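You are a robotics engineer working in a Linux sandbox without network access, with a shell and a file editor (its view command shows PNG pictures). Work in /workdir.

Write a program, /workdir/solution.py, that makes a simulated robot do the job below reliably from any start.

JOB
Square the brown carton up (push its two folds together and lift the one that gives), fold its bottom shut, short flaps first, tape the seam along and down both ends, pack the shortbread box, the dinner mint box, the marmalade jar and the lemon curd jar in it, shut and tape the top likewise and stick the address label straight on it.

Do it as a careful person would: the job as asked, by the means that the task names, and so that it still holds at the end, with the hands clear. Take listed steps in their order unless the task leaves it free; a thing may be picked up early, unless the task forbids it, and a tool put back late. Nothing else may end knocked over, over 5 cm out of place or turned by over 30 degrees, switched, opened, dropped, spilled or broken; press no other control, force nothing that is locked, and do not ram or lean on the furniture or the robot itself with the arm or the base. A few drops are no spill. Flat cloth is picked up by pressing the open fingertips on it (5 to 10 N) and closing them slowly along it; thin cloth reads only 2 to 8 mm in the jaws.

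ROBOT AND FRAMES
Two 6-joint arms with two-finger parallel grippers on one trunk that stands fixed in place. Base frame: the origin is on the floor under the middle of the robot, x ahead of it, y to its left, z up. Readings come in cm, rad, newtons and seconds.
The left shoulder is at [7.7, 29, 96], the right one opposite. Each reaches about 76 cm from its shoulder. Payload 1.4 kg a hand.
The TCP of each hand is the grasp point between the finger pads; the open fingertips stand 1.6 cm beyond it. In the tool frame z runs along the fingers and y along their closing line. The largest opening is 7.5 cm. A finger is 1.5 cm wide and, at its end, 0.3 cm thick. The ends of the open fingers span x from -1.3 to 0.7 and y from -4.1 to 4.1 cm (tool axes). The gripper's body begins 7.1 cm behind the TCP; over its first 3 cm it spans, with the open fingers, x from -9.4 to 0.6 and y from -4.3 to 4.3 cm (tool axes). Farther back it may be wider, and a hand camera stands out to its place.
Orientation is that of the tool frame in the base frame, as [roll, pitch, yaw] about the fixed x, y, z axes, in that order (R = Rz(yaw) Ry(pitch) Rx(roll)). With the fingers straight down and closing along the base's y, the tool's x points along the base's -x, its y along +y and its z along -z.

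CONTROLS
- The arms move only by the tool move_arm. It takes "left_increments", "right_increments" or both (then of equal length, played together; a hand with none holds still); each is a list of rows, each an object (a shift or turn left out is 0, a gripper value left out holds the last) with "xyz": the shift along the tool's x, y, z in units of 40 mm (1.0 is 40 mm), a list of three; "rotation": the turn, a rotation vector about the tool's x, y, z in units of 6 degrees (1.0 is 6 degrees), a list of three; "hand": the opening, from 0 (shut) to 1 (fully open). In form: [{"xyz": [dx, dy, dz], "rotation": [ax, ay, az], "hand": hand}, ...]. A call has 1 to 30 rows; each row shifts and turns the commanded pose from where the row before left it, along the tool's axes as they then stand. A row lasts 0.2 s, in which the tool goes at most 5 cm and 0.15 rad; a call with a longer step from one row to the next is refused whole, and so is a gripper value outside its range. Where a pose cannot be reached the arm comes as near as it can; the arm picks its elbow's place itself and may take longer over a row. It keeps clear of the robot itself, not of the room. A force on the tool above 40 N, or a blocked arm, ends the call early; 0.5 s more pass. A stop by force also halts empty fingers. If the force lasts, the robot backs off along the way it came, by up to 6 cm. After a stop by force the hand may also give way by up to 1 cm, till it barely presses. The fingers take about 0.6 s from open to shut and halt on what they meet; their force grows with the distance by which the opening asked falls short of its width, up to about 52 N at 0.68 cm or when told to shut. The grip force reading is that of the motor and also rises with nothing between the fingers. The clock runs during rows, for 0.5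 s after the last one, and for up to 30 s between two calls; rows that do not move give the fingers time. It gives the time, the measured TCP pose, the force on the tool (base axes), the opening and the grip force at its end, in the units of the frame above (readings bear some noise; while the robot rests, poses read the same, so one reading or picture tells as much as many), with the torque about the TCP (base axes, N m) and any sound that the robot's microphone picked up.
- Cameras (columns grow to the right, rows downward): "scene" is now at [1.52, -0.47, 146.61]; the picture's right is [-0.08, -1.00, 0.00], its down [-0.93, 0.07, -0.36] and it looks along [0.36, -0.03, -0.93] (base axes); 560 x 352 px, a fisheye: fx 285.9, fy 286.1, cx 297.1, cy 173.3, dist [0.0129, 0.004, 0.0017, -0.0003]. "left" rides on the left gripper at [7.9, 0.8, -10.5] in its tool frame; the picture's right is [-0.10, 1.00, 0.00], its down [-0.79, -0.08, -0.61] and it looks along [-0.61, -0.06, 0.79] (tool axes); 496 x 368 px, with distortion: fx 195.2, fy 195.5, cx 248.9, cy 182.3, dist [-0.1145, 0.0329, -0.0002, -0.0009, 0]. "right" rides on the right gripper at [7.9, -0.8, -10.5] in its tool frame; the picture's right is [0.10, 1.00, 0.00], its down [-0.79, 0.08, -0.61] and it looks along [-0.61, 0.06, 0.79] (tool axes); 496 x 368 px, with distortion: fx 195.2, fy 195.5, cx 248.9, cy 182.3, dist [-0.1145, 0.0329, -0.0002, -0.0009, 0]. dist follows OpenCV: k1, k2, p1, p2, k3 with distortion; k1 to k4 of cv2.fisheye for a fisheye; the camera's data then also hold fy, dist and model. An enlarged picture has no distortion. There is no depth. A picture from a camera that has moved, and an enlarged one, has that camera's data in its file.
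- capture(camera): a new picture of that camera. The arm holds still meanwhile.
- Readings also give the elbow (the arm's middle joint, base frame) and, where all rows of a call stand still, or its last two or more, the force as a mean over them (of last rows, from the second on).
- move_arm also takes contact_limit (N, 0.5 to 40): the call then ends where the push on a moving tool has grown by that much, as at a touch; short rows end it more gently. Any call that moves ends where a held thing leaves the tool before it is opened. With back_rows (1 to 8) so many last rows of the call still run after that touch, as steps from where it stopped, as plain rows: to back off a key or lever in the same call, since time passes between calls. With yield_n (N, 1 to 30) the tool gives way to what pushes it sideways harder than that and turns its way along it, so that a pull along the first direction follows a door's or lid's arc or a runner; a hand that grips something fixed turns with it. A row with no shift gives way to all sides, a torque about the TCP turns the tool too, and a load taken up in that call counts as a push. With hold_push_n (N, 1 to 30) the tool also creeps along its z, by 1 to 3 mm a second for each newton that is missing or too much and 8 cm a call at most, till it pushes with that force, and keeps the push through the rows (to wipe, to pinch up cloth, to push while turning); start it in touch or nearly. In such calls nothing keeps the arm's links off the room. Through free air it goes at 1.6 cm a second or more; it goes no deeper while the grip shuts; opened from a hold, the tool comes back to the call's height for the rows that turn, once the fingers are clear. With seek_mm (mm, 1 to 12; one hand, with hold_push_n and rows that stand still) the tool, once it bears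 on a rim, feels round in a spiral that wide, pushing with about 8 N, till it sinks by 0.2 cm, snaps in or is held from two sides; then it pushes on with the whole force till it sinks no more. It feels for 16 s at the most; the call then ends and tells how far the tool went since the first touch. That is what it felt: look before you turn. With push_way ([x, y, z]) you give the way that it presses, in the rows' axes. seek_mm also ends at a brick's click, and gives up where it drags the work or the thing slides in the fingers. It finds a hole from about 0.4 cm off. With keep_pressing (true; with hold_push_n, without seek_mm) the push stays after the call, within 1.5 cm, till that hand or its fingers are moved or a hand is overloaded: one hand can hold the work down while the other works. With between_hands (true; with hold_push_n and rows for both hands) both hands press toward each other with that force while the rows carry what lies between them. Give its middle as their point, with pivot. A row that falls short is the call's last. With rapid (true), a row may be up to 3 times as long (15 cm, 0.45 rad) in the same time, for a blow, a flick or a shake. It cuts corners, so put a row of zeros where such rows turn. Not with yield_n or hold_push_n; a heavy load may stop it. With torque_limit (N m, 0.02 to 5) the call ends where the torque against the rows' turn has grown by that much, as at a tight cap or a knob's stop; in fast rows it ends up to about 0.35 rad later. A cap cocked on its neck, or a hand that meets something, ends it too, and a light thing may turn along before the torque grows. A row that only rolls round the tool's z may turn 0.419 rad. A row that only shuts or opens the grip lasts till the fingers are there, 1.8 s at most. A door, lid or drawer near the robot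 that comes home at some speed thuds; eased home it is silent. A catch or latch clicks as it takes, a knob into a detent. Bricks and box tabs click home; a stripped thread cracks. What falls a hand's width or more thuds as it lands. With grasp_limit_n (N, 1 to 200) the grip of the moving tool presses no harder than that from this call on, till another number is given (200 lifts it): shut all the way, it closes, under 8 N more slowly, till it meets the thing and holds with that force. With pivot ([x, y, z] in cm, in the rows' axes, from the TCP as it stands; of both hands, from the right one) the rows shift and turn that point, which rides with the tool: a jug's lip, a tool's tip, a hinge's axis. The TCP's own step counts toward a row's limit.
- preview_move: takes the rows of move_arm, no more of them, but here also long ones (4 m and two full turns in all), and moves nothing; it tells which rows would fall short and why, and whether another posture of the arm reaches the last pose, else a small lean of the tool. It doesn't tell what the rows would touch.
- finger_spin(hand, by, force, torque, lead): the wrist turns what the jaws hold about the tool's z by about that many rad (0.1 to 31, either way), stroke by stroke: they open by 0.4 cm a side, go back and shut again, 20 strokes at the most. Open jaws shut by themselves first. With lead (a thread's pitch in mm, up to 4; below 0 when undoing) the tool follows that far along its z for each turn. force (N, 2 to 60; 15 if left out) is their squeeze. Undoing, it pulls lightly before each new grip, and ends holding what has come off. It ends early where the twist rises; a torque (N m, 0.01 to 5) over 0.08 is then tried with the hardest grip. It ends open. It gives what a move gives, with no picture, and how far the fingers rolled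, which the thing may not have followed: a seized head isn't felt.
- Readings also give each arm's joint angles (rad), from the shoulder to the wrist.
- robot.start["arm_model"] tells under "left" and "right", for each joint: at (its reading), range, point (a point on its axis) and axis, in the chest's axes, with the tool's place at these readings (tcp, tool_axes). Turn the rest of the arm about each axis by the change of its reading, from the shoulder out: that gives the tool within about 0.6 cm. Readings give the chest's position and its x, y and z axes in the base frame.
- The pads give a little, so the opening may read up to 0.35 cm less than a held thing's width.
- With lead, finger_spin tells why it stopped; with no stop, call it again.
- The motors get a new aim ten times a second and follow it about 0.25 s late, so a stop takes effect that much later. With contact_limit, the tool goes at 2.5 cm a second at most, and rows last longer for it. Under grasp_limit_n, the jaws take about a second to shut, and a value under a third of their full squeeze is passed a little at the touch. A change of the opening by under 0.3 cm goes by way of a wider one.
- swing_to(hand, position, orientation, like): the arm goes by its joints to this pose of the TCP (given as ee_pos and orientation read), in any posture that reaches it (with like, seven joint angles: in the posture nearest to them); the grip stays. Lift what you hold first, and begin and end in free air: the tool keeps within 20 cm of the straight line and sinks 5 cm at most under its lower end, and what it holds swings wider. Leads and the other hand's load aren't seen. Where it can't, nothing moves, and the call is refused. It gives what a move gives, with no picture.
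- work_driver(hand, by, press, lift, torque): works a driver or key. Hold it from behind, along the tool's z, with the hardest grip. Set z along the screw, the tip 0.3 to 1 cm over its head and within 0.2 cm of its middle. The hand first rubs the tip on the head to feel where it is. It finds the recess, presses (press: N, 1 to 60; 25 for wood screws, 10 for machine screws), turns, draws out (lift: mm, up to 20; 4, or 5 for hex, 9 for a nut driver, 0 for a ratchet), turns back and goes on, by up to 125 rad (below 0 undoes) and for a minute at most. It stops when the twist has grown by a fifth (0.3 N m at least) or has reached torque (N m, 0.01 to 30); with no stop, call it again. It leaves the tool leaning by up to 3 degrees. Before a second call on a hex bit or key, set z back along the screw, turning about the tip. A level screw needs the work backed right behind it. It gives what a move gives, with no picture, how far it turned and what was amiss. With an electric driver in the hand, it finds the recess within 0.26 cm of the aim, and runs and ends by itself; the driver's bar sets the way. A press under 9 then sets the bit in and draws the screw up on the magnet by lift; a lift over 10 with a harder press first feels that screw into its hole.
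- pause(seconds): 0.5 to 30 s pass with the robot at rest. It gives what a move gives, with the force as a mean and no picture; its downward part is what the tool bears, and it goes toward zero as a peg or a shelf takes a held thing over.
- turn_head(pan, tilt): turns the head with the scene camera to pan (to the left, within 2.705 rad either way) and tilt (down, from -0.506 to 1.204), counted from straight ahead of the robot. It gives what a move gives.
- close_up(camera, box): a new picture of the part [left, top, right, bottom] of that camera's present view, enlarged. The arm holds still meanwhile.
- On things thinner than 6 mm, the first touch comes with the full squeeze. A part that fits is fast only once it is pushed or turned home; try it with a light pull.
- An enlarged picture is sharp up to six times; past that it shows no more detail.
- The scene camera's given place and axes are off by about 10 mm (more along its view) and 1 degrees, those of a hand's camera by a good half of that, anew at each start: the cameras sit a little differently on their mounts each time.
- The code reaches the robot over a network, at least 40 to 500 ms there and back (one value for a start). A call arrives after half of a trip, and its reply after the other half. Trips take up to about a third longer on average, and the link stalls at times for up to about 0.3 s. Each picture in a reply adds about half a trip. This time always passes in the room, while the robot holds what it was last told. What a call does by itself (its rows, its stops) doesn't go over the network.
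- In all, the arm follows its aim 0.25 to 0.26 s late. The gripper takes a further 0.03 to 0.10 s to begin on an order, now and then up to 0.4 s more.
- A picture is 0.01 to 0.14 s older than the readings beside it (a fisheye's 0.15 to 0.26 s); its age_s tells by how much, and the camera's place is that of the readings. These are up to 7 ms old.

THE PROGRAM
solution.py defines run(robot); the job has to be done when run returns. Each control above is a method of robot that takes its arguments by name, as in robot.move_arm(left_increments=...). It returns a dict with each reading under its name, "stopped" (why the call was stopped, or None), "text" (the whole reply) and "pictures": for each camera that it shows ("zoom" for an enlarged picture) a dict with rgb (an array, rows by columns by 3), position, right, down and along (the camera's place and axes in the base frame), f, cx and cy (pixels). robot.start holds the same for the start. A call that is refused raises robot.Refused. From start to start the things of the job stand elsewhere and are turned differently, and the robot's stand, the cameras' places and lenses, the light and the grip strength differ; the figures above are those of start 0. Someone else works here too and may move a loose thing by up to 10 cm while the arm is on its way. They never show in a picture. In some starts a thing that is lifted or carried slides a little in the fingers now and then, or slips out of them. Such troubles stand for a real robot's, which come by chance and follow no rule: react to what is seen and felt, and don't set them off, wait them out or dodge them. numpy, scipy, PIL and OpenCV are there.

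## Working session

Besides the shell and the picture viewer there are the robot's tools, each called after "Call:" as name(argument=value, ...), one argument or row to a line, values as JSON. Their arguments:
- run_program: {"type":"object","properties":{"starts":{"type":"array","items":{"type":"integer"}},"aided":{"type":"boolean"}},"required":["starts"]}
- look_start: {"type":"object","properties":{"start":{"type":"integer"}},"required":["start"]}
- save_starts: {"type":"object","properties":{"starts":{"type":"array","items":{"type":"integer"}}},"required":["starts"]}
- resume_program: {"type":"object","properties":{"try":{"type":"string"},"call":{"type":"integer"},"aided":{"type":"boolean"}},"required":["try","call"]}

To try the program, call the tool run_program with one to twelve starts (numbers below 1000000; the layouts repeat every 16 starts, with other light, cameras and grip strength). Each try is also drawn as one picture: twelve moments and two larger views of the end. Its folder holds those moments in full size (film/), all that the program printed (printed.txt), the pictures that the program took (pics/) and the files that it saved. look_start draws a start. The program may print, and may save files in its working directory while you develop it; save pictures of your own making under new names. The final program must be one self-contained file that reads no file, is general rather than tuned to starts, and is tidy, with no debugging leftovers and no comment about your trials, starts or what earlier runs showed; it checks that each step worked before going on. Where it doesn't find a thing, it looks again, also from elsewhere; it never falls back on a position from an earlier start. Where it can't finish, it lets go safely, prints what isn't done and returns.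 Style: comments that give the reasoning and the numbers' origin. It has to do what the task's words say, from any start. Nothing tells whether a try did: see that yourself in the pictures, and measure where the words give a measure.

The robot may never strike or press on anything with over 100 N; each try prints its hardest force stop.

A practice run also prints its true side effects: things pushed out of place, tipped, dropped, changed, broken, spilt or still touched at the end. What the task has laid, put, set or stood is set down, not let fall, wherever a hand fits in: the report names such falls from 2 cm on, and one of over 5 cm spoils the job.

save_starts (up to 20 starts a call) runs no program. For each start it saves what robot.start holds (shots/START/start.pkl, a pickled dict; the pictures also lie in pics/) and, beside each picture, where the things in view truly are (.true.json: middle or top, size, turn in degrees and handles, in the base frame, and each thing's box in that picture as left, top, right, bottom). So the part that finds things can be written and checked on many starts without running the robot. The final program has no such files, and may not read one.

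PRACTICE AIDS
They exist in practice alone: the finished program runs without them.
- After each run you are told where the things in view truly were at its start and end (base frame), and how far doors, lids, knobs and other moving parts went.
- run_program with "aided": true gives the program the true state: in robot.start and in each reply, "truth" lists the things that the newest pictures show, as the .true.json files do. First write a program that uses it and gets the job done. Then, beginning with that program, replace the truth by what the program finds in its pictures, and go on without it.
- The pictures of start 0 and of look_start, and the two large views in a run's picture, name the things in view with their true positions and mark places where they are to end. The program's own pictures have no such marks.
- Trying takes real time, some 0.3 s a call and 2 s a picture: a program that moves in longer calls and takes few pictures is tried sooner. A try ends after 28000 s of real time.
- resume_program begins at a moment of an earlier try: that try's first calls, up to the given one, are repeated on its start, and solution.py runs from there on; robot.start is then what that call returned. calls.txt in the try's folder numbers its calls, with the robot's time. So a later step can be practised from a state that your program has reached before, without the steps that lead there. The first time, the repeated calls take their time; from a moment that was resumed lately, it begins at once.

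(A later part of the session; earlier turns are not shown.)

```bash
cd /workdir; cat s3/f_job.py
```

```text
# ---------------------------------------------------------------- the job

WORK_PLACE = V(41, -15)


def work_turn(place):
    """The seam's azimuth at which, by the arms' model, they stay 6 cm apart while they tape."""
    return 127.5 + 0.45 * (place[0] - 40) + (place[1] + 12)


def gun_axes(c, lean):
    """The gun over a carton's seam, its handle `lean` degrees up from the way that the tape goes."""
    handle, side = c.u * cos(lean) + Z * sin(lean), cross(Z, c.u)
    return np.column_stack([-handle, cross(handle, side), side])


def card_gauge(c):
    """Clearance of an arm, but for its fingers, from a carton."""
    room = Room()
    room.blocks = c.blocks()
    return room.gauge(touch=['box'])


class Unplanned(Failed):
    """No way was found to do a step; nothing has moved."""


class Job:
    def __init__(self, robot):
        self.b = Arms(robot)
        self.room = self.b.room
        self.eye = Eye(self.b)
        self.c = None
        self.packer = 'left'

    def place_carton(self, c):
        self.c = c
        self.room.drop('box')
        self.room.blocks.update(c.blocks())

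    def see_carton(self, guess=None):
        self.place_carton(self.eye.carton(guess or self.c))
        return self.c

    def rest(self, hands=SIDE):
        """Hands up and to the sides, out of the head camera's view of the work."""
        goals = {h: reach(h, V(30, 42 * SIDE[h], 102), camera_out(X, 35)) for h in hands}
        goals = {h: q for h, q in goals.items() if norm(q - self.b.told[h]) > 0.2}
        if goals:
            self.b.travel(goals, 0)

    def survey(self):
        self.rest()
        self.eye.table()
        self.place_carton(self.eye.flat_carton())
        self.eye.things()
        self.place_gun(*self.eye.gun())
        t = self.b.robot.truth['address label']; self.label = V(*t['centre']), heading(t['yaw'] + 90)

    # ------------------------------------------------------------ squaring up

    def fold_pose(self, hand, p, tilt=26):
        """Shut fingers at p, leaning away from the carton as far as the things around allow.
        They are a wedge of 17 degrees a side, so at 26 only their tip meets the card."""
        R = rot(self.c.n, SIDE[hand] * tilt) @ frame(-Z, self.c.n)
        return fit_pose(hand, p, TIP, R, self.room.gauge(ignore=['box', 'table']), room=0.8)[0]

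    def folds(self):
        """Where the tips are to meet the folds (mid-wall, or beside that if there is more room),
        and how far the carton is first to be pushed to the left to give the right hand room."""
        c, options = self.c, []
        for aside in (0, 1.2, 2.2, -1.2, -2.2):
            left = c.mid + c.u * (LENGTH / 2 + 0.2) - c.across * WIDTH / 2 + c.n * aside
            left[2] = TABLE + CARD
            ends = {'left': left, 'right': left - c.u * (LENGTH + 0.4) + c.across * WIDTH}
            for push in (0, 1, 2):
                lean = [SIDE[h] * -tool_pose(h, self.fold_pose(h, p + c.u * (push + max(SIDE[h], 0))))[1][:, 2] @ c.u
                        for h, p in ends.items()]
                options.append((min(lean) - 0.005 * abs(aside) - 0.012 * push, push, ends))
        return max(options, key=lambda o: o[0])

    def meet_folds(self, lower):
        """Set a fingertip against each fold. Returns where the left one is and how much further
        apart they read than the folds are."""
        b, u, flat = self.b, self.c.u, self.c.angle < 10
        _, push, ends = self.folds()
        start = {'left': ends['left'] + u * (push + 1.3), 'right': ends['right'] - u * 1.3}
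        ends = {h: p + u * push for h, p in ends.items()}
        beside = {h: self.fold_pose(h, p) for h, p in start.items()}
        note('beside', _, push, [tool_pose(h, q)[1][:, 2] * 10 for h, q in beside.items()])
        b.travel({h: offset(h, q, Z * 6) for h, q in beside.items()}, 0)
        if flat:
            # The squeeze's lever is 0.35 cm at best, and is lost unless each tip bears within about
            # 0.3 cm of its crease. So the tips feel for the table, and their height is trimmed from there.
            b.feel({h: offset(h, q, Z * (TABLE + 1.5 - start[h][2])) for h, q in beside.items()}, -Z, 3.2)
            for h in SIDE:
                b.correct(h, Z * (TABLE + 0.2 - b.point(h)[2]))
            ends['right'][2] -= lower
        trim = dict.fromkeys(SIDE, 0.0)
        for short in np.arange(1.3, -1.8, -0.42):
            aims = {'left': ends['left'] + u * short,
                    'right': ends['right'] - u * (short + push * max(short, 0) / 1.3)}
            b.move({h: [self.fold_pose(h, p + Z * trim[h])] for h, p in aims.items()}, speed=6)
            span = (b.point('left') - b.point('right') - ends['left'] + ends['right']) @ u
            note('  ', round(short, 1), [np.round(10 * (b.point(h) - ends[h])) for h in SIDE])
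            if short < 0.5 and span - 2 * short > 1.3:
                break
            if span - 2 * short < 0.6:
                trim = {h: trim[h] + 0.5 * np.clip(p[2] - b.point(h)[2], -0.4, 0.4) for h, p in aims.items()}
        note('squeeze', b.bias, span)
        expect(-2 < span < 1.6, 'the fingers missed the folds')
        return ends['left'] + u * ((b.point('left') - ends['left']) @ u - span / 2), span

    def square_up(self):
        for lower in (0.05, -0.15, 0.2, 0.0, -0.3, 0.1):
            try:
                self.square(lower)
            except Failed as trouble:
                note('square:', trouble)
                self.back_off()
                self.rest()
                self.place_carton(self.eye.flat_carton())
                continue
            if abs(self.c.angle - 90) < 15:
                return
        raise Failed('the carton would not square up')

    def back_off(self):
        """Draw both hands back along their fingers and up."""
        b = self.b
        b.shift({h: unit(Z - b.pose(h)[1][:, 2]) * 6 for h in SIDE if b.point(h)[2] < TABLE + 24} or {'left': ZERO})

    def square(self, lower):
        """Squeeze the flat carton's two folds between the fingertips and lift the right one along
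        its arc. A crease gives back about 45 degrees, so the tube is bent on to 135, where it stops."""
        b, c = self.b, self.c
        u, flat = c.u, c.angle < 10
        fold, span = self.meet_folds(lower)
        # The bottom is slid 12 cm to the right on the way, so that the leaning tube stays over
        # the patch of table that the flat carton covered.
        room = 12 if flat else 0

        def stroke(a, squeeze, left=True):
            base = fold - u * min(room, WIDTH * (1 - cos(a)))
            wall = Z * sin(a) - u * cos(a)
            low = base + Z * np.interp(a, (80, 100), (0.1, 0.6)) + u * span / 2
            high = base - u * (LENGTH + 0.4 + span / 2) + wall * np.interp(a, (25, 75, 100), (17, 15.5, 13))
            way = unit(low - high)
            # Past upright the right finger also bears down along the wall, to hold the tube still.
            along = -wall * np.interp(a, (90, 115), (0, 2.5)) if squeeze else ZERO
            if not left:
                way = u * sin(a) + Z * cos(a)
            q = {'right': pressing('right', self.fold_pose('right', high), way * squeeze + along)}
            if left:
                q['left'] = pressing('left', self.fold_pose('left', low, max(26, a - 66)), -way * squeeze)
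            return q

        def play(keys, left=True, **options):
            poses = [stroke(a, f, left) for a, f in keys]
            b.move({h: [q[h] for q in poses] for h in poses[0]}, **options)
            self.eye.snap('sq', c.mid, 52)
            note(keys[-1], b.point('left') - fold, b.point('right') - fold, state(b))

        if flat:
            play([(2, 28)], speed=10)
            play([(6, 28), (13, 22), (25, 11), (38, 5)], speed=7)
            # Opened by 38 degrees, the folds are 2.2 cm nearer than when flat.
            rise, apart = b.point('right')[2] - TABLE, norm(b.point('left') - b.point('right')) - span
            note('apart', apart)
            if not DRY and not (rise > 6 and 37 < apart < 40.4):
                play([(20, 6), (3, 4), (3, -3)], speed=7)
                raise Failed('the fold did not give')
        play([(a, 4 if a < 60 else 2.5) for a in (40, 55, 70, 85, 100, 118) if a > c.angle], speed=10)
        b.move({'right': [stroke(118, 3, False)['right']]})
        b.shift({'left': -b.pose('left')[1][:, 2] * 20}, speed=20)
        play([(130, 3), (142, 3)], False, speed=8, rest=15)
        play([(a, 0) for a in (135, 120, 105, 90, 75)], False, speed=10)
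        b.shift({'right': -u * 4 + Z * 8})
        middle = c.mid + u * ((fold - c.mid) @ u - room - LENGTH / 2)
        self.see_carton(c.but(mid=V(*middle[:2], LYING), angle=88))

    # ------------------------------------------------------------ carrying between both hands

    def clamp_poses(self, hand, keys, shift):
        """A score and postures that keep two open fingertips on an end wall through a row of carton
        poses. The hand may lean about the line through the tips, but not twist on the wall. A tube
        with no flap folded stays square only as far as that line runs across it."""
        gauge, off_card = self.room.gauge(ignore=['box']), [card_gauge(c) for c in keys]
        first, best = keys[0], (-9, None)
        loose = not first.taped and first.flaps['left'] < 40
        for kind, tilts in ((camera_out, (58, 65, 72, 80)), (camera_in, (56, 48, 63, 42, 72))):
            for twist in range(-90, 91, 5):
                across = abs(rot(first.u, twist) @ cross(first.u, Z) @ first.w)
                share = 0.25 + 0.75 * across ** 2 if loose else 1 - abs(twist) / 800
                worst, found = 9, []
                for c, card in zip(keys, off_card):
                    turn = c.axes @ first.axes.T @ rot(first.u, twist)
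                    tips = c.mid + SIDE[hand] * c.u * (LENGTH / 2 + CARD) + shift
                    options = []
                    for i, tilt in enumerate(tilts):
                        R = turn @ kind(-SIDE[hand] * first.u, tilt)
                        q, slack = solve(hand, tips - R @ TIP, R)
                        spare = min(slack.min(), 0.25)
                        if spare > max(best[0], 0):
                            s = spheres(hand, q, 7.5)
                            spare = min(spare, gauge(s).min() / 10, (card(s).min() - 2) / 10)
                        options.append((spare - 0.005 * i, i, q))
                    spare, _, q = max(options)
                    worst = min(worst, spare, 0.2 * share)
                    found.append(q)
                    if worst <= best[0]:
                        break
                else:
                    best = (worst, found)
        return best

    def pivot_poses(self, hand, keys, shift):
        """The same for shut fingertips, on which the wall can turn. From one pose to the next the
        hand may change its lean and spin by a step."""
        gauge, ways = self.room.gauge(ignore=['box']), None
        for c in keys:
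            ahead, card, onward = cross(c.u, Z), card_gauge(c), {}
            tip = c.mid + SIDE[hand] * c.u * (LENGTH / 2 + CARD) + shift
            for i, j in np.ndindex(5, 10):
                before = [(0.2, 0, [])] if ways is None else [
                    (w[0], w[1] - abs(i - k[0]) - abs(j - k[1]), w[2]) for k, w in ways.items()
                    if abs(i - k[0]) < 2 and abs(j - k[1]) < 2]
                R = rot(c.u, 60 - 15 * j) @ rot(ahead, -SIDE[hand] * (30 + 10 * i)) @ frame(-Z, -ahead)
                q, slack = solve(hand, tip - R @ TIP, R)
                if before and slack.min() > 0:
                    s = spheres(hand, q, 0)
                    spare = min(slack.min(), gauge(s).min() / 10, (card(s).min() - 0.5) / 6)
                    if spare > 0:
                        onward[i, j] = max(((min(w[0], spare), w[1] - 0.1 * abs(j - 4), w[2] + [q]) for w in before),
                                           key=lambda w: w[:2])
            ways = onward
        return max(ways.values(), key=lambda w: w[:2], default=(-9, 0, None))[::2]

    def way(self, goal, lift):
        """Carton poses from here to the goal, its lowest corner `lift` above the table in between."""
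        c = self.c.but(angle=90)
        turn = rvec(goal.axes @ c.axes.T)
        n = max(2, int(max(norm(turn) / 0.27, norm(goal.mid - c.mid) / 5)) + 1)
        keys = [c.turned(rmat(turn * k / n), c.mid + (goal.mid - c.mid) * k / n) for k in range(n + 1)]
        if lift:
            keys = [c] + [k.but(mid=k.mid + Z * (TABLE + lift - k.corners()[:, 2].min())) for k in keys] + keys[-1:]
        return keys

    def plan_carry(self, goals, lift, shift):
        """The way to the first of the goals that the arms manage with room to spare (0.1 rad, 1 cm),
        and for each hand its opening and postures. Two open tips steer the carton; one hand that
        does so is enough, and a taped carton slides between two single tips."""
        gauge, best = self.room.gauge(ignore=['box', 'table']), (-9, None)
        for goal in goals[:6] + goals[6:70:4]:
            keys = self.way(goal, lift)
            clear = [gauge(k.edges()).min() for k in keys]
            if min(clear) < min(1.0, clear[0] - 0.3):
                continue
            holds = {h: {7.5: self.clamp_poses(h, keys, shift), 0: self.pivot_poses(h, keys, shift)} for h in SIDE}
            for left, right in ((7.5, 7.5), (7.5, 0), (0, 7.5), (0, 0))[:3 + (self.c.taped and not lift)]:
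                spare = min(holds['left'][left][0], holds['right'][right][0])
                spare *= 0.8 + (left + right) / 75
                if spare > best[0]:
                    gaps = {'left': left, 'right': right}
                    best = (spare, keys, gaps, {h: holds[h][gaps[h]][1] for h in SIDE})
            if best[0] > 0.12:
                break
        if best[0] < 0.035:
            raise Unplanned('the arms cannot move the carton to any free place')
        note('carry', best[1][-1].mid, round(azimuth(best[1][-1].u)), best[0], list(best[2].values()))
        return best[1:]

    def carry(self, goals, lift):
        """Take the carton between both hands to one of the goals."""
        b = self.b
        # Pressing makes the leaning fingers ride up by 0.8 cm. The packed carton is taken higher up, for room.
        shift = Z * (1.0 if self.c.mid[2] < TABLE + 6 and not lift else -0.8)
        # The open tube buckles sideways under more than a few newtons.
        squeeze = 10 if self.c.taped else 8.5
        keys, gaps, q = self.plan_carry(goals, lift, shift)
        wide = 2.5 + abs(cos(self.c.angle)) * WIDTH / 2
        b.travel({h: offset(h, q[h][0], SIDE[h] * keys[0].u * wide) for h in SIDE}, gaps)
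        pressed = {h: [pressing(h, p, -SIDE[h] * c.u * squeeze) for p, c in zip(q[h], keys)] for h in SIDE}
        b.move({h: pressed[h][:1] for h in SIDE}, speed=7, rest=1)
        note('clamped', [b.point(h) - keys[0].mid for h in SIDE], state(b))
        b.move({h: pressed[h][1:] for h in SIDE}, speed=9)
        c = keys[-1]
        note('carried', [b.point(h) - c.mid for h in SIDE], state(b))
        held = (b.point('left') + b.point('right')) / 2
        if lift:
            b.move({h: [pressing(h, q[h][-1], -SIDE[h] * c.u * squeeze - Z * 3)] for h in SIDE}, speed=6)
        b.move({h: [q[h][-1], offset(h, q[h][-1], SIDE[h] * c.u * 3.5)] for h in SIDE}, speed=7)
        self.place_carton(c.but(mid=V(*held[:2], c.mid[2])))

    def spots(self, c, ideal, turn):
        """The carton, posed like c but for its azimuth turn(place), on free patches of the table,
        nearest the ideal place first."""
        c = c.turned(rot(Z, -azimuth(c.u)), c.mid)
        hull = cv2.convexHull(np.float32(c.corners()[:, :2] - c.mid[:2]))[:, 0]
        rim = np.vstack([np.linspace(a, b, 8) for a, b in zip(hull, np.roll(hull, 1, 0))])
        body = np.vstack([np.c_[rim * k, np.full(len(rim), z), np.zeros(len(rim))]
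                          for k in (1, 0.5) for z in (TABLE + 2, TABLE + 7.5)])
        gauge, found = self.room.gauge(ignore=['box', 'table']), []
        for x in np.arange(28, 56, 2.0):
            for y in np.arange(-30, 6, 2.0):
                R = rot(Z, turn(V(x, y)))
                there = carried(body, V(x, y, 0), R)
                if there[:, 0].min() > self.eye.front - 1 and gauge(there).min() > 2:
                    found.append(c.turned(R, V(x, y, c.mid[2])))
        return sorted(found, key=lambda k: norm((k.mid[:2] - ideal) * (1.5, 1)))

    def bring_carton(self, goals, lift):
        """Carry it to one of goals(); if need be by way of a place straight in front of the robot,
        where the wrists have most room."""
        try:
            self.carry(goals(), lift)
        except Unplanned:
            self.carry(self.spots(self.c.but(angle=90), V(39, -9), lambda place: 94), 0)
            self.see_carton()
            self.carry(goals(), lift)
        return self.see_carton()

    def quarter_turn(self, height, ideal=V(38, -8)):
        """Turn the carton a quarter about its long axis, its near side going up."""
        c = self.c.but(angle=90).turned(rot(self.c.u, 90), V(0, 0, height))
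        self.bring_carton(lambda: self.spots(c, ideal, lambda place: 88), 2.0)

    def stand_up(self):
        self.quarter_turn(ON_FLAPS)
        for _ in range(3):
            if abs(self.c.angle - 90) < 9:
                return
            # Fingertips set across both end walls square them again.
            self.bring_carton(lambda: self.spots(self.c.but(angle=90), V(38, -8), lambda place: 90), 0)
        expect(abs(self.c.angle - 90) < 14, 'the carton does not stay square')

    def work_score(self, c):
        """How much room (cm, up to 3) the right arm and the gun have for taping a carton that stands like c."""
        gauge, score = self.room.gauge(ignore=['box', 'gun', 'table']), 3.0
        grip = rot(Y, -12) @ rot(Z, 180) @ DOWN
        for u, z, lean in ((-17, -5, 110), (-11, 1.6, 78), (8, 1.6, 72), (14, -4.2, 42), (16, -4.2, 65)):
            roller, R = c.at(u, 0, z), gun_axes(c, lean)
            q, slack = solve('right', roller + R @ GUN_GRIP, R @ grip)
            score = min(score, 12 * slack.min(), gauge(np.vstack([spheres('right', q, 2.5), carried(GUN, roller, R)])).min())
        return score

    def to_work(self):
        """Slide the carton to where both arms have room for the flaps and the tape. They stay 6 cm
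        apart there if the seam points as `work_turn` says."""
        for tries in range(4):
            c = self.c.but(angle=90)
            if (tries and -3 < azimuth(c.u) - work_turn(c.mid) < 7 and self.work_score(c) > min(good - 1.5, 0.5)
                    and c.corners()[:, 0].min() > self.eye.front - 3):
                return
            goals = [(self.work_score(k), k) for k in self.spots(c, WORK_PLACE, work_turn)[:60]]
            expect(goals, 'there is no room on the table to work on the carton')
            good = max(g[0] for g in goals)
            note('work', good, len(goals))
            self.bring_carton(lambda: [k for score, k in goals if score > min(good - 0.5, 1.5)], 0)
            if DRY: return
        expect(False, 'the carton would not turn')

    def turn_over(self):
        c = self.c
        self.place_carton(Carton(c.mid, c.u, -c.n, taped=True))
        self.quarter_turn(LYING)
        self.quarter_turn(ON_BOTTOM, V(35, -2))
```

```bash
cd /workdir; cat s3/e_1see.py s3/e_2eye.py
```

```text
# ---------------------------------------------------------------- seeing
# Everything is found in one way: a model of the thing is laid over the picture and moved till
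# its outline lies on the edges of its colour.

# Colours go by a = ln(red / green), b = ln(green / blue) and brightness v, with the robot's own
# dark grey as (0, 0, 1). The table has a, b = (-0.18, -0.16), card (0.22, 0.37), the tape roll
# (0.5, 0.86), the gold lid (0.26, 0.7), the red things (0.85 or more, 0.1) and mints (-0.4, 0.3).
COLOURS = {
    'blue': lambda a, b, v: (a + b < -0.16) & (b < 0.02),
    'card': lambda a, b, v: (a + b > 0.33) & (b > 0.18) & (a < b + 0.15),
    'gold': lambda a, b, v: (b > 0.5) & (a > 0.08) & (a < 0.42),
    'roll': lambda a, b, v: (a + b > 0.76) & (b > 0.43),
    'red': lambda a, b, v: (a - b > 0.3) & (a > 0.35),
    'green': lambda a, b, v: (b - a > 0.17) & (a < -0.05) & (b > 0.03),
    'white': lambda a, b, v: (abs(a + b - 0.08) < 0.2) & (abs(a - b) < 0.2) & (v > 1.7),
    'silver': lambda a, b, v: (abs(a + b - 0.08) < 0.2) & (abs(a - b) < 0.2) & (v > 1.3),
    'black': lambda a, b, v: (abs(a + b) < 0.17) & (v < 1.45),
    'dark': lambda a, b, v: (abs(a + b - 0.05) < 0.24) & (v < 2),
    'other': lambda a, b, v: (a + b > -0.16) | (b > 0.02),
}


class Shot:
    """A picture, with its camera's place put right by `fix` (a turn and a shift in the camera's axes)."""

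    def __init__(self, pic, fix=(I3, ZERO)):
        self.pic, axes = pic, np.column_stack([pic['right'], pic['down'], pic['along']])
        self.at, self.axes = pic['position'] + axes @ fix[1], axes @ fix[0]
        self.f = pic['f']
        self.rgb = cv2.GaussianBlur(np.float32(pic['rgb']), (0, 0), 0.8 if 'dist' in pic else 1.3)
        self.masks = {}

    def balance(self, grey):
        self.grey, log = grey, np.log((self.rgb + 2) / (grey + 2))
        self.abv = (log[..., 0] - log[..., 1], log[..., 1] - log[..., 2], self.rgb.mean(2) / grey.mean())
        return self

    def mask(self, colour):
        if colour not in self.masks:
            self.masks[colour] = cv2.GaussianBlur(np.float32(COLOURS[colour](*self.abv)), (0, 0), 0.7)
        return self.masks[colour]

    def flat(self, points):
        d = (points - self.at) @ self.axes
        return d[..., :2] / np.maximum(d[..., 2:], 0.5)

    def pixels(self, points):
        pic, xy = self.pic, self.flat(points)
        r = norm(xy, axis=-1, keepdims=True) + 1e-9
        if pic.get('model') == 'fisheye':
            t = np.arctan(r)
            xy = xy * t / r * np.polyval(np.r_[pic['dist'][::-1], 1], t * t)
        elif 'dist' in pic:
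            xy = xy * np.polyval(np.r_[pic['dist'][1::-1], 1], np.minimum(r * r, 3))
        return xy * (self.f, pic.get('fy', self.f)) + (pic['cx'], pic['cy'])

    def inside(self, uv, margin=3):
        return np.all((uv > margin) & (uv < V(*self.rgb.shape[1::-1]) - 1 - margin), axis=-1)

    def read(self, image, uv):
        uv = np.float32(uv if uv.ndim == 3 else uv[None])
        return cv2.remap(image, uv, None, cv2.INTER_LINEAR)

    def colours(self, points):
        uv = self.pixels(points.reshape(-1, 3))
        return self.read(self.rgb, uv[self.inside(uv)])[0]

    def bluest(self, points):
        """The table's colour: that of the bluest eighth of these points."""
        rgb = self.colours(points)
        blueness = (rgb[:, 2] + 10) / (rgb[:, 0] + 10)
        return np.median(rgb[blueness >= np.quantile(blueness, 7 / 8)], 0)

    def share(self, colour, points):
        """How much of these points has a colour."""
        return float(self.read(self.mask(colour), self.pixels(points)).mean())

    def silhouette(self, pieces):
        drawn = np.zeros(self.rgb.shape[:2], np.uint8)
        for p in pieces:
            cv2.fillConvexPoly(drawn, cv2.convexHull(np.int32(self.pixels(p).clip(-3e3, 3e3).round())), 1)
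        return drawn

    def hidden(self, points, balls=None, blocks=()):
        """Which points lie behind spheres or blocks."""
        rays = points - self.at
        far = norm(rays, axis=1, keepdims=True)
        rays, covered = rays / far, np.zeros(len(points), bool)
        if balls is not None:
            d = balls[:, :3] - self.at
            along = rays @ d.T
            covered |= np.any((along > 0) & (along < far + balls[:, 3])
                              & (np.sum(d * d, 1) - along ** 2 < balls[:, 3] ** 2), axis=1)
        for mid, axes, size in blocks:
            t = (np.array([-size, size])[:, None] / 2 + (mid - self.at) @ axes) / (rays @ axes + 1e-9)
            enter, leave = t.min(0).max(1), t.max(0).min(1)
            covered |= (enter < leave) & (enter > 0) & (enter < far[:, 0] - 0.5)
        return covered


class Outline:
    """Points along the outline of a model: a list of convex pieces, each (colour, corners)."""

    def __init__(self, shot, pieces, cover):
        self.shot, all_corners = shot, np.vstack([p for _, p in pieces])
        step, first, rows = max(4.0, np.ptp(shot.pixels(all_corners), axis=0).max().clip(0, 600) / 60), 0, []
        for k, (colour, p) in enumerate(pieces):
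            hull = cv2.convexHull(np.float32(shot.flat(p)), returnPoints=False).ravel()
            ring = np.r_[hull, hull[0]]
            run = np.r_[0, np.cumsum(norm(np.diff(shot.pixels(p[ring]), axis=0), axis=1).clip(1e-6, 900))]
            for s in np.interp(np.arange(step / 2, run[-1], step), run, np.arange(len(ring))):
                rows.append((first + ring[int(s)], first + ring[int(s) + 1], s % 1, k))
            first += len(p)
        i, j, self.t, piece = np.array(rows).reshape(-1, 4).T
        self.i, self.j, self.colour = i.astype(int), j.astype(int), np.array([c for c, _ in pieces])[piece.astype(int)]
        points = self.points(pieces)
        self.uv = shot.pixels(points)
        ahead = shot.pixels(points + 0.01 * (all_corners[self.j] - all_corners[self.i])) - self.uv
        self.normal = ahead[:, ::-1] * (1, -1) / (norm(ahead, axis=1, keepdims=True) + 1e-9)
        self.scale = ((points - shot.at) @ shot.axes[:, 2] if 'dist' not in shot.pic
                      else norm(points - shot.at, axis=1)) / shot.f  # cm per pixel
        # Where pieces of one colour overlap there is no edge to see.
        keep = shot.inside(self.uv) & ~cover(points)
        for colour in set(self.colour):
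            mine = [p for c, p in pieces if c == colour]
            if len(mine) > 1:
                drawn = shot.silhouette(mine)
                for out in (2.5, 6):
                    keep &= (self.colour != colour) | (shot.read(drawn, self.uv + self.normal * out)[0] == 0)
        for name in ('i', 'j', 't', 'colour', 'uv', 'normal', 'scale'):
            setattr(self, name, getattr(self, name)[keep])

    def points(self, pieces):
        p = np.vstack([p for _, p in pieces])
        return p[self.i] + (p[self.j] - p[self.i]) * self.t[:, None]

    def edges(self, reach):
        """How far out (cm) each point's colour ends, within `reach`; nan where it does not."""
        shot, n = self.shot, int(np.clip(reach / self.scale.mean(), 2, 60)) + 3
        steps = np.arange(-n, n + 1.0)
        uv = self.uv[:, None] + self.normal[:, None] * steps[:, None]
        rgb, mine = shot.read(shot.rgb, uv), np.zeros(uv.shape[:2])
        for colour in set(self.colour):
            mine[self.colour == colour] = shot.read(shot.mask(colour), uv)[self.colour == colour]
        slope = norm(rgb[:, 2:] - rgb[:, :-2], axis=2)[:, 2:-2]
        ends = mine[:, :-6] * (1 - mine[:, 6:]) * shot.inside(uv[:, 3:-3])
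        k = np.argmax(ends * np.sqrt(slope) * (1 - 0.4 * abs(steps[3:-3]) / n), axis=1).clip(1, 2 * n - 7)
        row = np.arange(len(k))
        before, peak, after = (slope[row, k + d] for d in (-1, 0, 1))
        fine = np.clip((after - before) / (2 * np.maximum(2 * peak - before - after, 1e-3)), -0.7, 0.7)
        return np.where(ends[row, k] > 0.4, (steps[3:-3][k] + fine) * self.scale, np.nan)


def fit(shot, model, spread, cover, reaches=(1.8, 1.0, 0.5, 0.4)):
    """The numbers v, each near zero within its spread, that lay model(v) best on the picture; the
    share of its visible outline that then lies on an edge; and that outline's length in cm."""
    v = np.zeros(len(spread))
    for reach in reaches + (None,):
        rim = Outline(shot, model(v), cover)
        if len(rim.t) < 8:
            return v, 0.0, 0.0
        off = rim.edges(reach or 0.5)
        found = ~np.isnan(off)
        length = np.sum(np.minimum(norm(np.diff(rim.uv, axis=0), axis=1), 10) * rim.scale[1:])
        if reach is None:
            return v, np.mean(np.abs(np.nan_to_num(off, nan=9)) < 0.3), length

        def misfit(v):
            return (np.sum((shot.pixels(rim.points(model(v))) - rim.uv) * rim.normal, 1) * rim.scale - off)[found]

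        d, step = misfit(v), np.zeros(len(v))
        slopes = np.column_stack([(misfit(v + k * 0.01) - d) / 0.01 for k in np.diag(spread)])
        # Stray edges count for less and less. The whole outline counts as 30 readings, good to 0.1 cm.
        for width in reach * V(1, 0.5, 0.35, 0.25, 0.25, 0.25):
            weighted = slopes.T * (3000 / len(off) / (1 + ((d + slopes @ step) / width) ** 2))
            step = -np.linalg.solve(weighted @ slopes + np.eye(len(v)), weighted @ d + v / spread)
        v = v + step * spread


def scan(shot, pieces, middle, far, turns, cover, step=1.0):
    """The shift (within `far`) and turn about `middle` that best lay a model's outline on the picture."""
    rim = Outline(shot, pieces, cover)
    if len(rim.t) < 8:
        return ZERO, 0.0
    some = slice(None, None, len(rim.t) // 90 + 1)
    points, colours = rim.points(pieces)[some] - middle, rim.colour[some]
    out = rim.normal[some] @ shot.axes[:, :2].T * step * 0.7
    grid = np.arange(-far, far + 0.01, step)
    shifts, best = np.array([(x, y, 0) for x in grid for y in grid if math.hypot(x, y) <= far + step / 2]), (-1,)
    for turn in turns:
        inner, outer = (shot.pixels((points + s * out) @ rot(Z, turn).T + middle + shifts[:, None]) for s in (-1, 1))
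        score = sum((shot.read(shot.mask(c), inner) * (1 - shot.read(shot.mask(c), outer)))[:, colours == c].sum(1)
                    for c in set(colours)) / len(points) - 0.002 * norm(shifts, axis=1) - 0.0003 * abs(turn)
        if score.max() > best[0]:
            best = (score.max(), shifts[score.argmax()], turn)
    return best[1:]


def ring(middle, radius, *heights):
    return np.array([middle + heading(a) * radius + Z * z for z in heights for a in range(0, 360, 10)])


def placed(pieces, origin, R):
    return [(colour, origin + p @ R.T) for colour, p in pieces]


DECK = (V(4.05, 0, 88.5), I3, V(23.2, 83, 0))  # the top of the robot's own trunk
TABLE_SIZE = V(69.5, 99.8, 3)
OPEN_FINGER = np.array([(x, 3.75 + y, z) for x, z, ys in ((0.5, 1.6, (0.2, 0.25)), (-1.2, 1.6, (0.2, 0.25)),
                                                          (0.5, -7, (0.5, 2.7)), (-8.1, -7, (0.5, 2.7))) for y in ys])
JAR = ('other', np.vstack([ring(ZERO, 2.58, -2.5, 1), ring(ZERO, 2.48, 2.7)]))
HUB = V(-10.55, 5.8, 0)
HANDLE = np.vstack([corners(V(-23, 3.25, 0), I3, V(12.4, 1.65, 2.5) + 0.6 * k) for k in I3])
# For each thing: the pieces of its model, the first of which is searched for; the height of its
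# origin; and the turns to try.
LOOKS = {
    'gun': ([('red', ring(HUB, 3.88, 2.45)), ('roll', ring(HUB, 5.4, -2.4, 2.4)), ('red', HANDLE)], GUN_Z, range(-180, 180, 8)),
    'label': ([('white', corners(ZERO, I3, V(*LABEL, 0)))], LABEL_Z, range(-56, 57, 8)),
    'shortbread box': ([('red', corners(ZERO, I3, GOODS['shortbread box']))], TABLE + 1.8, range(-90, 90, 10)),
    'dinner mint box': ([('green', corners(ZERO, I3, GOODS['dinner mint box']))], TABLE + 1.5, range(-90, 90, 10)),
    'marmalade jar': ([('gold', ring(ZERO, 2.48, 2.7, 2.2)), JAR], TABLE + 3, [0]),
    'lemon curd jar': ([JAR, ('silver', ring(ZERO, 2.48, 2.7))], TABLE + 3, [0]),
}
# From the side, the tape shows on its way from the roll to the roller.
TAPING_GUN = [('red', ring(HUB, 3.88, 2.7)), ('red', HANDLE),
              ('roll', np.vstack([ring(HUB, 5.4, -2.15, 2.6), ring(ZERO, 1.2, -2.15, 2.6)]))]


def first(pair):
    return pair[0]


class Eye:
    """Finds things. Each finding begins with how well it was seen, from 0 to 1. The head stays
    where `calibrate` turns it."""

    def __init__(self, arms):
        self.b, self.room = arms, arms.room
        self.fix, self.view = (I3, ZERO), None
        self.mounts = {hand: self.mount(hand) for hand in SIDE}

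    def mount(self, hand):
        """How far a hand's camera sits from its given place, by the open fingers in its first picture."""
        (p, R), shot = self.b.pose(hand), Shot(self.b.robot.start['pictures'][hand])
        on_fingers = np.array([(0, side * y, z) for side in (1, -1) for y in (4.4, 4.8, 5.2) for z in (-3, -4, -5)])
        shot.balance(np.median(shot.colours(p + on_fingers @ R.T), 0))
        fingers = [('dark', OPEN_FINGER), ('dark', OPEN_FINGER * (1, -1, 1))]
        v, support, _ = fit(shot, lambda v: placed(fingers, p - shot.axes @ v, R), V(0.3, 0.3, 0.7),
                            lambda points: (points - p) @ R[:, 2] < -4, (1.2, 1, 0.7, 0.5, 0.3, 0.2))
        return I3, v * (support > 0.5)

    def overview(self):
        shot = Shot(self.b.robot.capture(camera='scene')['pictures']['scene'], self.fix)
        keep(self, 'all', shot)
        deck = np.array([(x, y, DECK[0][2]) for x in (7, 9, 11, 13) for y in range(-18, 19, 3)])
        self.view = shot.balance(self.view.grey if self.view else np.median(shot.colours(deck), 0))
        return self.view

    def close_up(self, at, size):
        """An enlarged picture, `size` cm across, round a point."""
        view = self.view
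        half = size / 2 / norm(at - view.at) * view.f
        mid = np.clip(view.pixels(at), half, V(*view.rgb.shape[1::-1]) - half)
        box = [int(k) for k in np.r_[mid - half, mid + half]]
        shot = Shot(self.b.robot.close_up(camera='scene', box=box)['pictures']['zoom'], self.fix)
        keep(self, 'zoom', shot)
        return shot.balance(view.grey)

    def from_hand(self, hand):
        """A hand camera's picture, its colours set by the table in it."""
        shot = Shot(self.b.robot.capture(camera=hand)['pictures'][hand], self.mounts[hand])
        keep(self, 'hand', shot)
        return shot.balance(shot.bluest(self.table_points(TABLE, 2)) * self.view.grey / self.blue)

    def table_points(self, z, step):
        """A grid over the table, up to the leaflet."""
        x, y = np.meshgrid(self.front + np.arange(0, 50, step), self.side + np.arange(0, 100, step))
        return np.dstack([x, y, np.full(x.shape, z)])

    def cover(self, shot, *but):
        """A test for points that the robot hides, or any thing whose name does not begin as in `but`."""
        balls = np.vstack([spheres(h, self.b.joints(h), self.b.gap(h)) for h in SIDE]) + (0, 0, 0, 0.6)
        balls = balls[norm(balls[:, :3] - shot.at, axis=1) > balls[:, 3] + 3]
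        blocks = [k for name, k in self.room.blocks.items() if not name.startswith(but + ('table', 'wall', 'deck'))]
        deck = (DECK[0] - Z, I3, DECK[2] + V(1.4, 1.4, 1))
        return lambda p: shot.hidden(p, balls, blocks) | (p[:, 2] < 83) & shot.hidden(p, blocks=[deck])

    def calibrate(self):
        """Find the table, and put the head camera's place right by the outlines of table and trunk."""
        self.b.robot.turn_head(pan=-0.15, tilt=1.1)
        self.fix, self.view = (I3, ZERO), None
        shot = self.overview()
        cover, mid = self.cover(shot), V(57, -16, TABLE - 1.5)
        mid += scan(shot, [('blue', corners(mid, I3, TABLE_SIZE))], mid, 24, [0], cover, 2.0)[0]

        def model(v):
            pieces = [('black', corners(*DECK)), ('blue', corners(mid + V(v[6], v[7], 0), I3, TABLE_SIZE))]
            return [(colour, (p - shot.at - shot.axes @ v[:3]) @ rmat(shot.axes @ v[3:6]) + shot.at) for colour, p in pieces]

        v, support, _ = fit(shot, model, V(1, 1, 1.5, 0.017, 0.017, 0.017, 5, 5), cover, (4, 3, 2, 1.2, 0.8, 0.5, 0.4))
        note('calibrated', v[:3], np.degrees(v[3:6]), mid[:2] + v[6:], support)
        expect(support > 0.5, 'the table was not found')
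        self.fix = (rmat(v[3:6]), v[:3])
        self.view = Shot(shot.pic, self.fix).balance(shot.grey)
        self.front, self.side, _ = corner = mid + V(v[6], v[7], 0) - TABLE_SIZE / 2
        self.blue = self.view.bluest(self.table_points(TABLE, 2))
        # The table stands in a corner, with a leaflet along its back and a counter on its left.
        for name, at, size in (('table', (30, 50, -2), (60, 102, 10)), ('wall', (20, -7.5, 29), (110, 10, 100)),
                               ('wall left', (45, 120.5, 29), (34, 36, 60)), ('wall back', (53.7, 58.5, 24), (8, 100, 60))):
            self.room.put(name, corner + at, I3, size)

    def spots(self, colour, z, width, name):
        """The six likeliest places over the table for a patch of a colour at height z."""
        shot, grid = self.view, self.table_points(z, 0.5)
        seen = shot.read(shot.mask(colour), shot.pixels(grid))
        seen[seen > 0] *= ~self.cover(shot, name)(grid[seen > 0])
        score = cv2.GaussianBlur(seen, (0, 0), width / 2) - cv2.GaussianBlur(seen, (0, 0), width * 1.5)
        for _ in range(6):
            spot = grid[np.unravel_index(score.argmax(), score.shape)]
            score[norm(grid - spot, axis=2) < width] = -1
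            yield spot

    def settle(self, shot, name, origin, R, far, turns=None, rise=0.01):
        """Fit a thing that stands on the table within `far` of a guess. Returns its origin and axes too."""
        (pieces, _, all_turns), cover = LOOKS[name], self.cover(shot, name)
        mark = origin + R @ pieces[0][1].mean(0)
        shift, turn = scan(shot, placed(pieces, origin, R), mark, far, turns or all_turns, cover)
        origin, R = mark + shift + rot(Z, turn) @ (origin - mark), rot(Z, turn) @ R
        spread = V(3, 3, rise, 15 if len(all_turns) > 1 else 0.01)
        v, support, length = fit(shot, lambda v: placed(pieces, origin + v[:3], rot(Z, v[3]) @ R), spread, cover, (1.2, 0.7, 0.4))
        return support * min(1, length / 15), origin + v[:3], rot(Z, v[3]) @ R

    def find(self, name):
        """Search the last overview for a thing, and fit it in an enlarged picture."""
        pieces, z, _ = LOOKS[name]
        colour, patch = pieces[0]
        mark = patch.mean(0)
        guesses = [self.settle(self.view, name, spot - mark, I3, 3) for spot in self.spots(colour, z + mark[2], np.ptp(patch[:, 1]), name)]
        _, origin, R = max(guesses, key=first)
        middle = np.vstack([p for _, p in placed(pieces, origin, R)]).mean(0)
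        return self.settle(self.close_up(middle, 42 if name == 'gun' else 30), name, origin, R, 1, [0])

    def loose(self, shot, pieces, origin, R, pivot, spread, *but):
        """Fit a thing that may be shifted any way from a guess, and turned about a point."""
        def pose(v):
            return pivot + v[:3] + rmat(v[3:]) @ (origin - pivot), rmat(v[3:]) @ R

        v, support, length = fit(shot, lambda v: placed(pieces, *pose(v)), np.repeat(spread, 3), self.cover(shot, *but),
                                 (3, 2.2, 1.5, 1, 0.7, 0.5, 0.4))
        return (support * min(1, length / (14 * len(pieces))), *pose(v))

    def held_gun(self, roller, R):
        """The fingers are within a centimetre and 5 degrees of where they read, which settles what
        the picture leaves open."""
        shot = self.close_up(roller + R @ GUN_MIDDLE, 44)
        # Seen at a slant, the roll's face is as pale as card.
        carton = shot.silhouette(corners(mid, axes, size + 1) for k, (mid, axes, size) in self.room.blocks.items()
                                 if k.startswith('box'))
        shot.masks['roll'] = np.maximum(shot.mask('roll'), shot.mask('card') * (1 - carton))
        return self.loose(shot, LOOKS['gun'][0] if R[2, 2] > 0.7 else TAPING_GUN, roller, R, roller + R @ GUN_GRIP, (0.6, 0.06))

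    def fit_carton(self, shot, c, far, turns):
        hides = self.cover(shot, 'box', *GOODS)

        def cover(p):
            # The floor, seen in front of the table, has the colour of card.
            rays = p - shot.at
            return hides(p) | (shot.at[0] + rays[:, 0] / rays[:, 2] * (TABLE - shot.at[2]) < self.front - 1)

        def varied(c, v):
            angle, mid = 90.0 if c.taped else abs(c.angle + v[3]), c.mid + V(v[0], v[1], v[4])
            if abs(c.n[2]) < 0.5:
                mid[2] = TABLE + CARD + WIDTH / 2 * sin(angle) + v[4]
            return c.turned(rot(Z, v[2]), mid).but(angle=angle, **{k: c.flaps[k] + d for k, d in zip(PANELS, v[5:])})

        def pieces(c):
            return [('card', corners(*block)) for block in c.blocks().values()]

        # A flap that was never folded stands within 3 degrees of its wall.
        c = varied(c.but(**{k: 0.0 for k, a in c.flaps.items() if abs(a) < 12}), np.zeros(9))
        shift, turn = scan(shot, pieces(c), c.mid, far, turns, cover, 1.0 if far < 5 else 1.5)
        c = c.turned(rot(Z, turn), c.mid + shift)
        spread = np.r_[3, 3, 10, 15 if c.angle > 10 else 1, 0.15, [{0: 3, 90: 0.5}.get(c.flaps[k], 8) for k in PANELS]]
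        v, support, length = fit(shot, lambda v: pieces(varied(c, v)), spread, cover, (2.5, 1.8, 1.2, 0.8, 0.5, 0.4))
        return support * min(1, length / 50), varied(c, v)

    def carton(self, guesses):
        """The best fitting of some guesses at the carton, each moved by up to 14 cm. The first is the likeliest."""
        def best(shot, guesses, far, turns):
            found = [self.fit_carton(shot, c, far, turns) for c in guesses]
            return max([(found[0][0] + 0.04, found[0][1])] + found[1:], key=first)

        found = best(self.close_up(guesses[0].mid, 58), guesses, 4, range(-12, 13, 6))
        if found[0] < 0.72:
            guess = best(self.overview(), guesses, 14, range(-42, 43, 7))[1]
            found = max(found, best(self.close_up(guess.mid, 58), [guess], 2, [0]), key=first)
        return found
```

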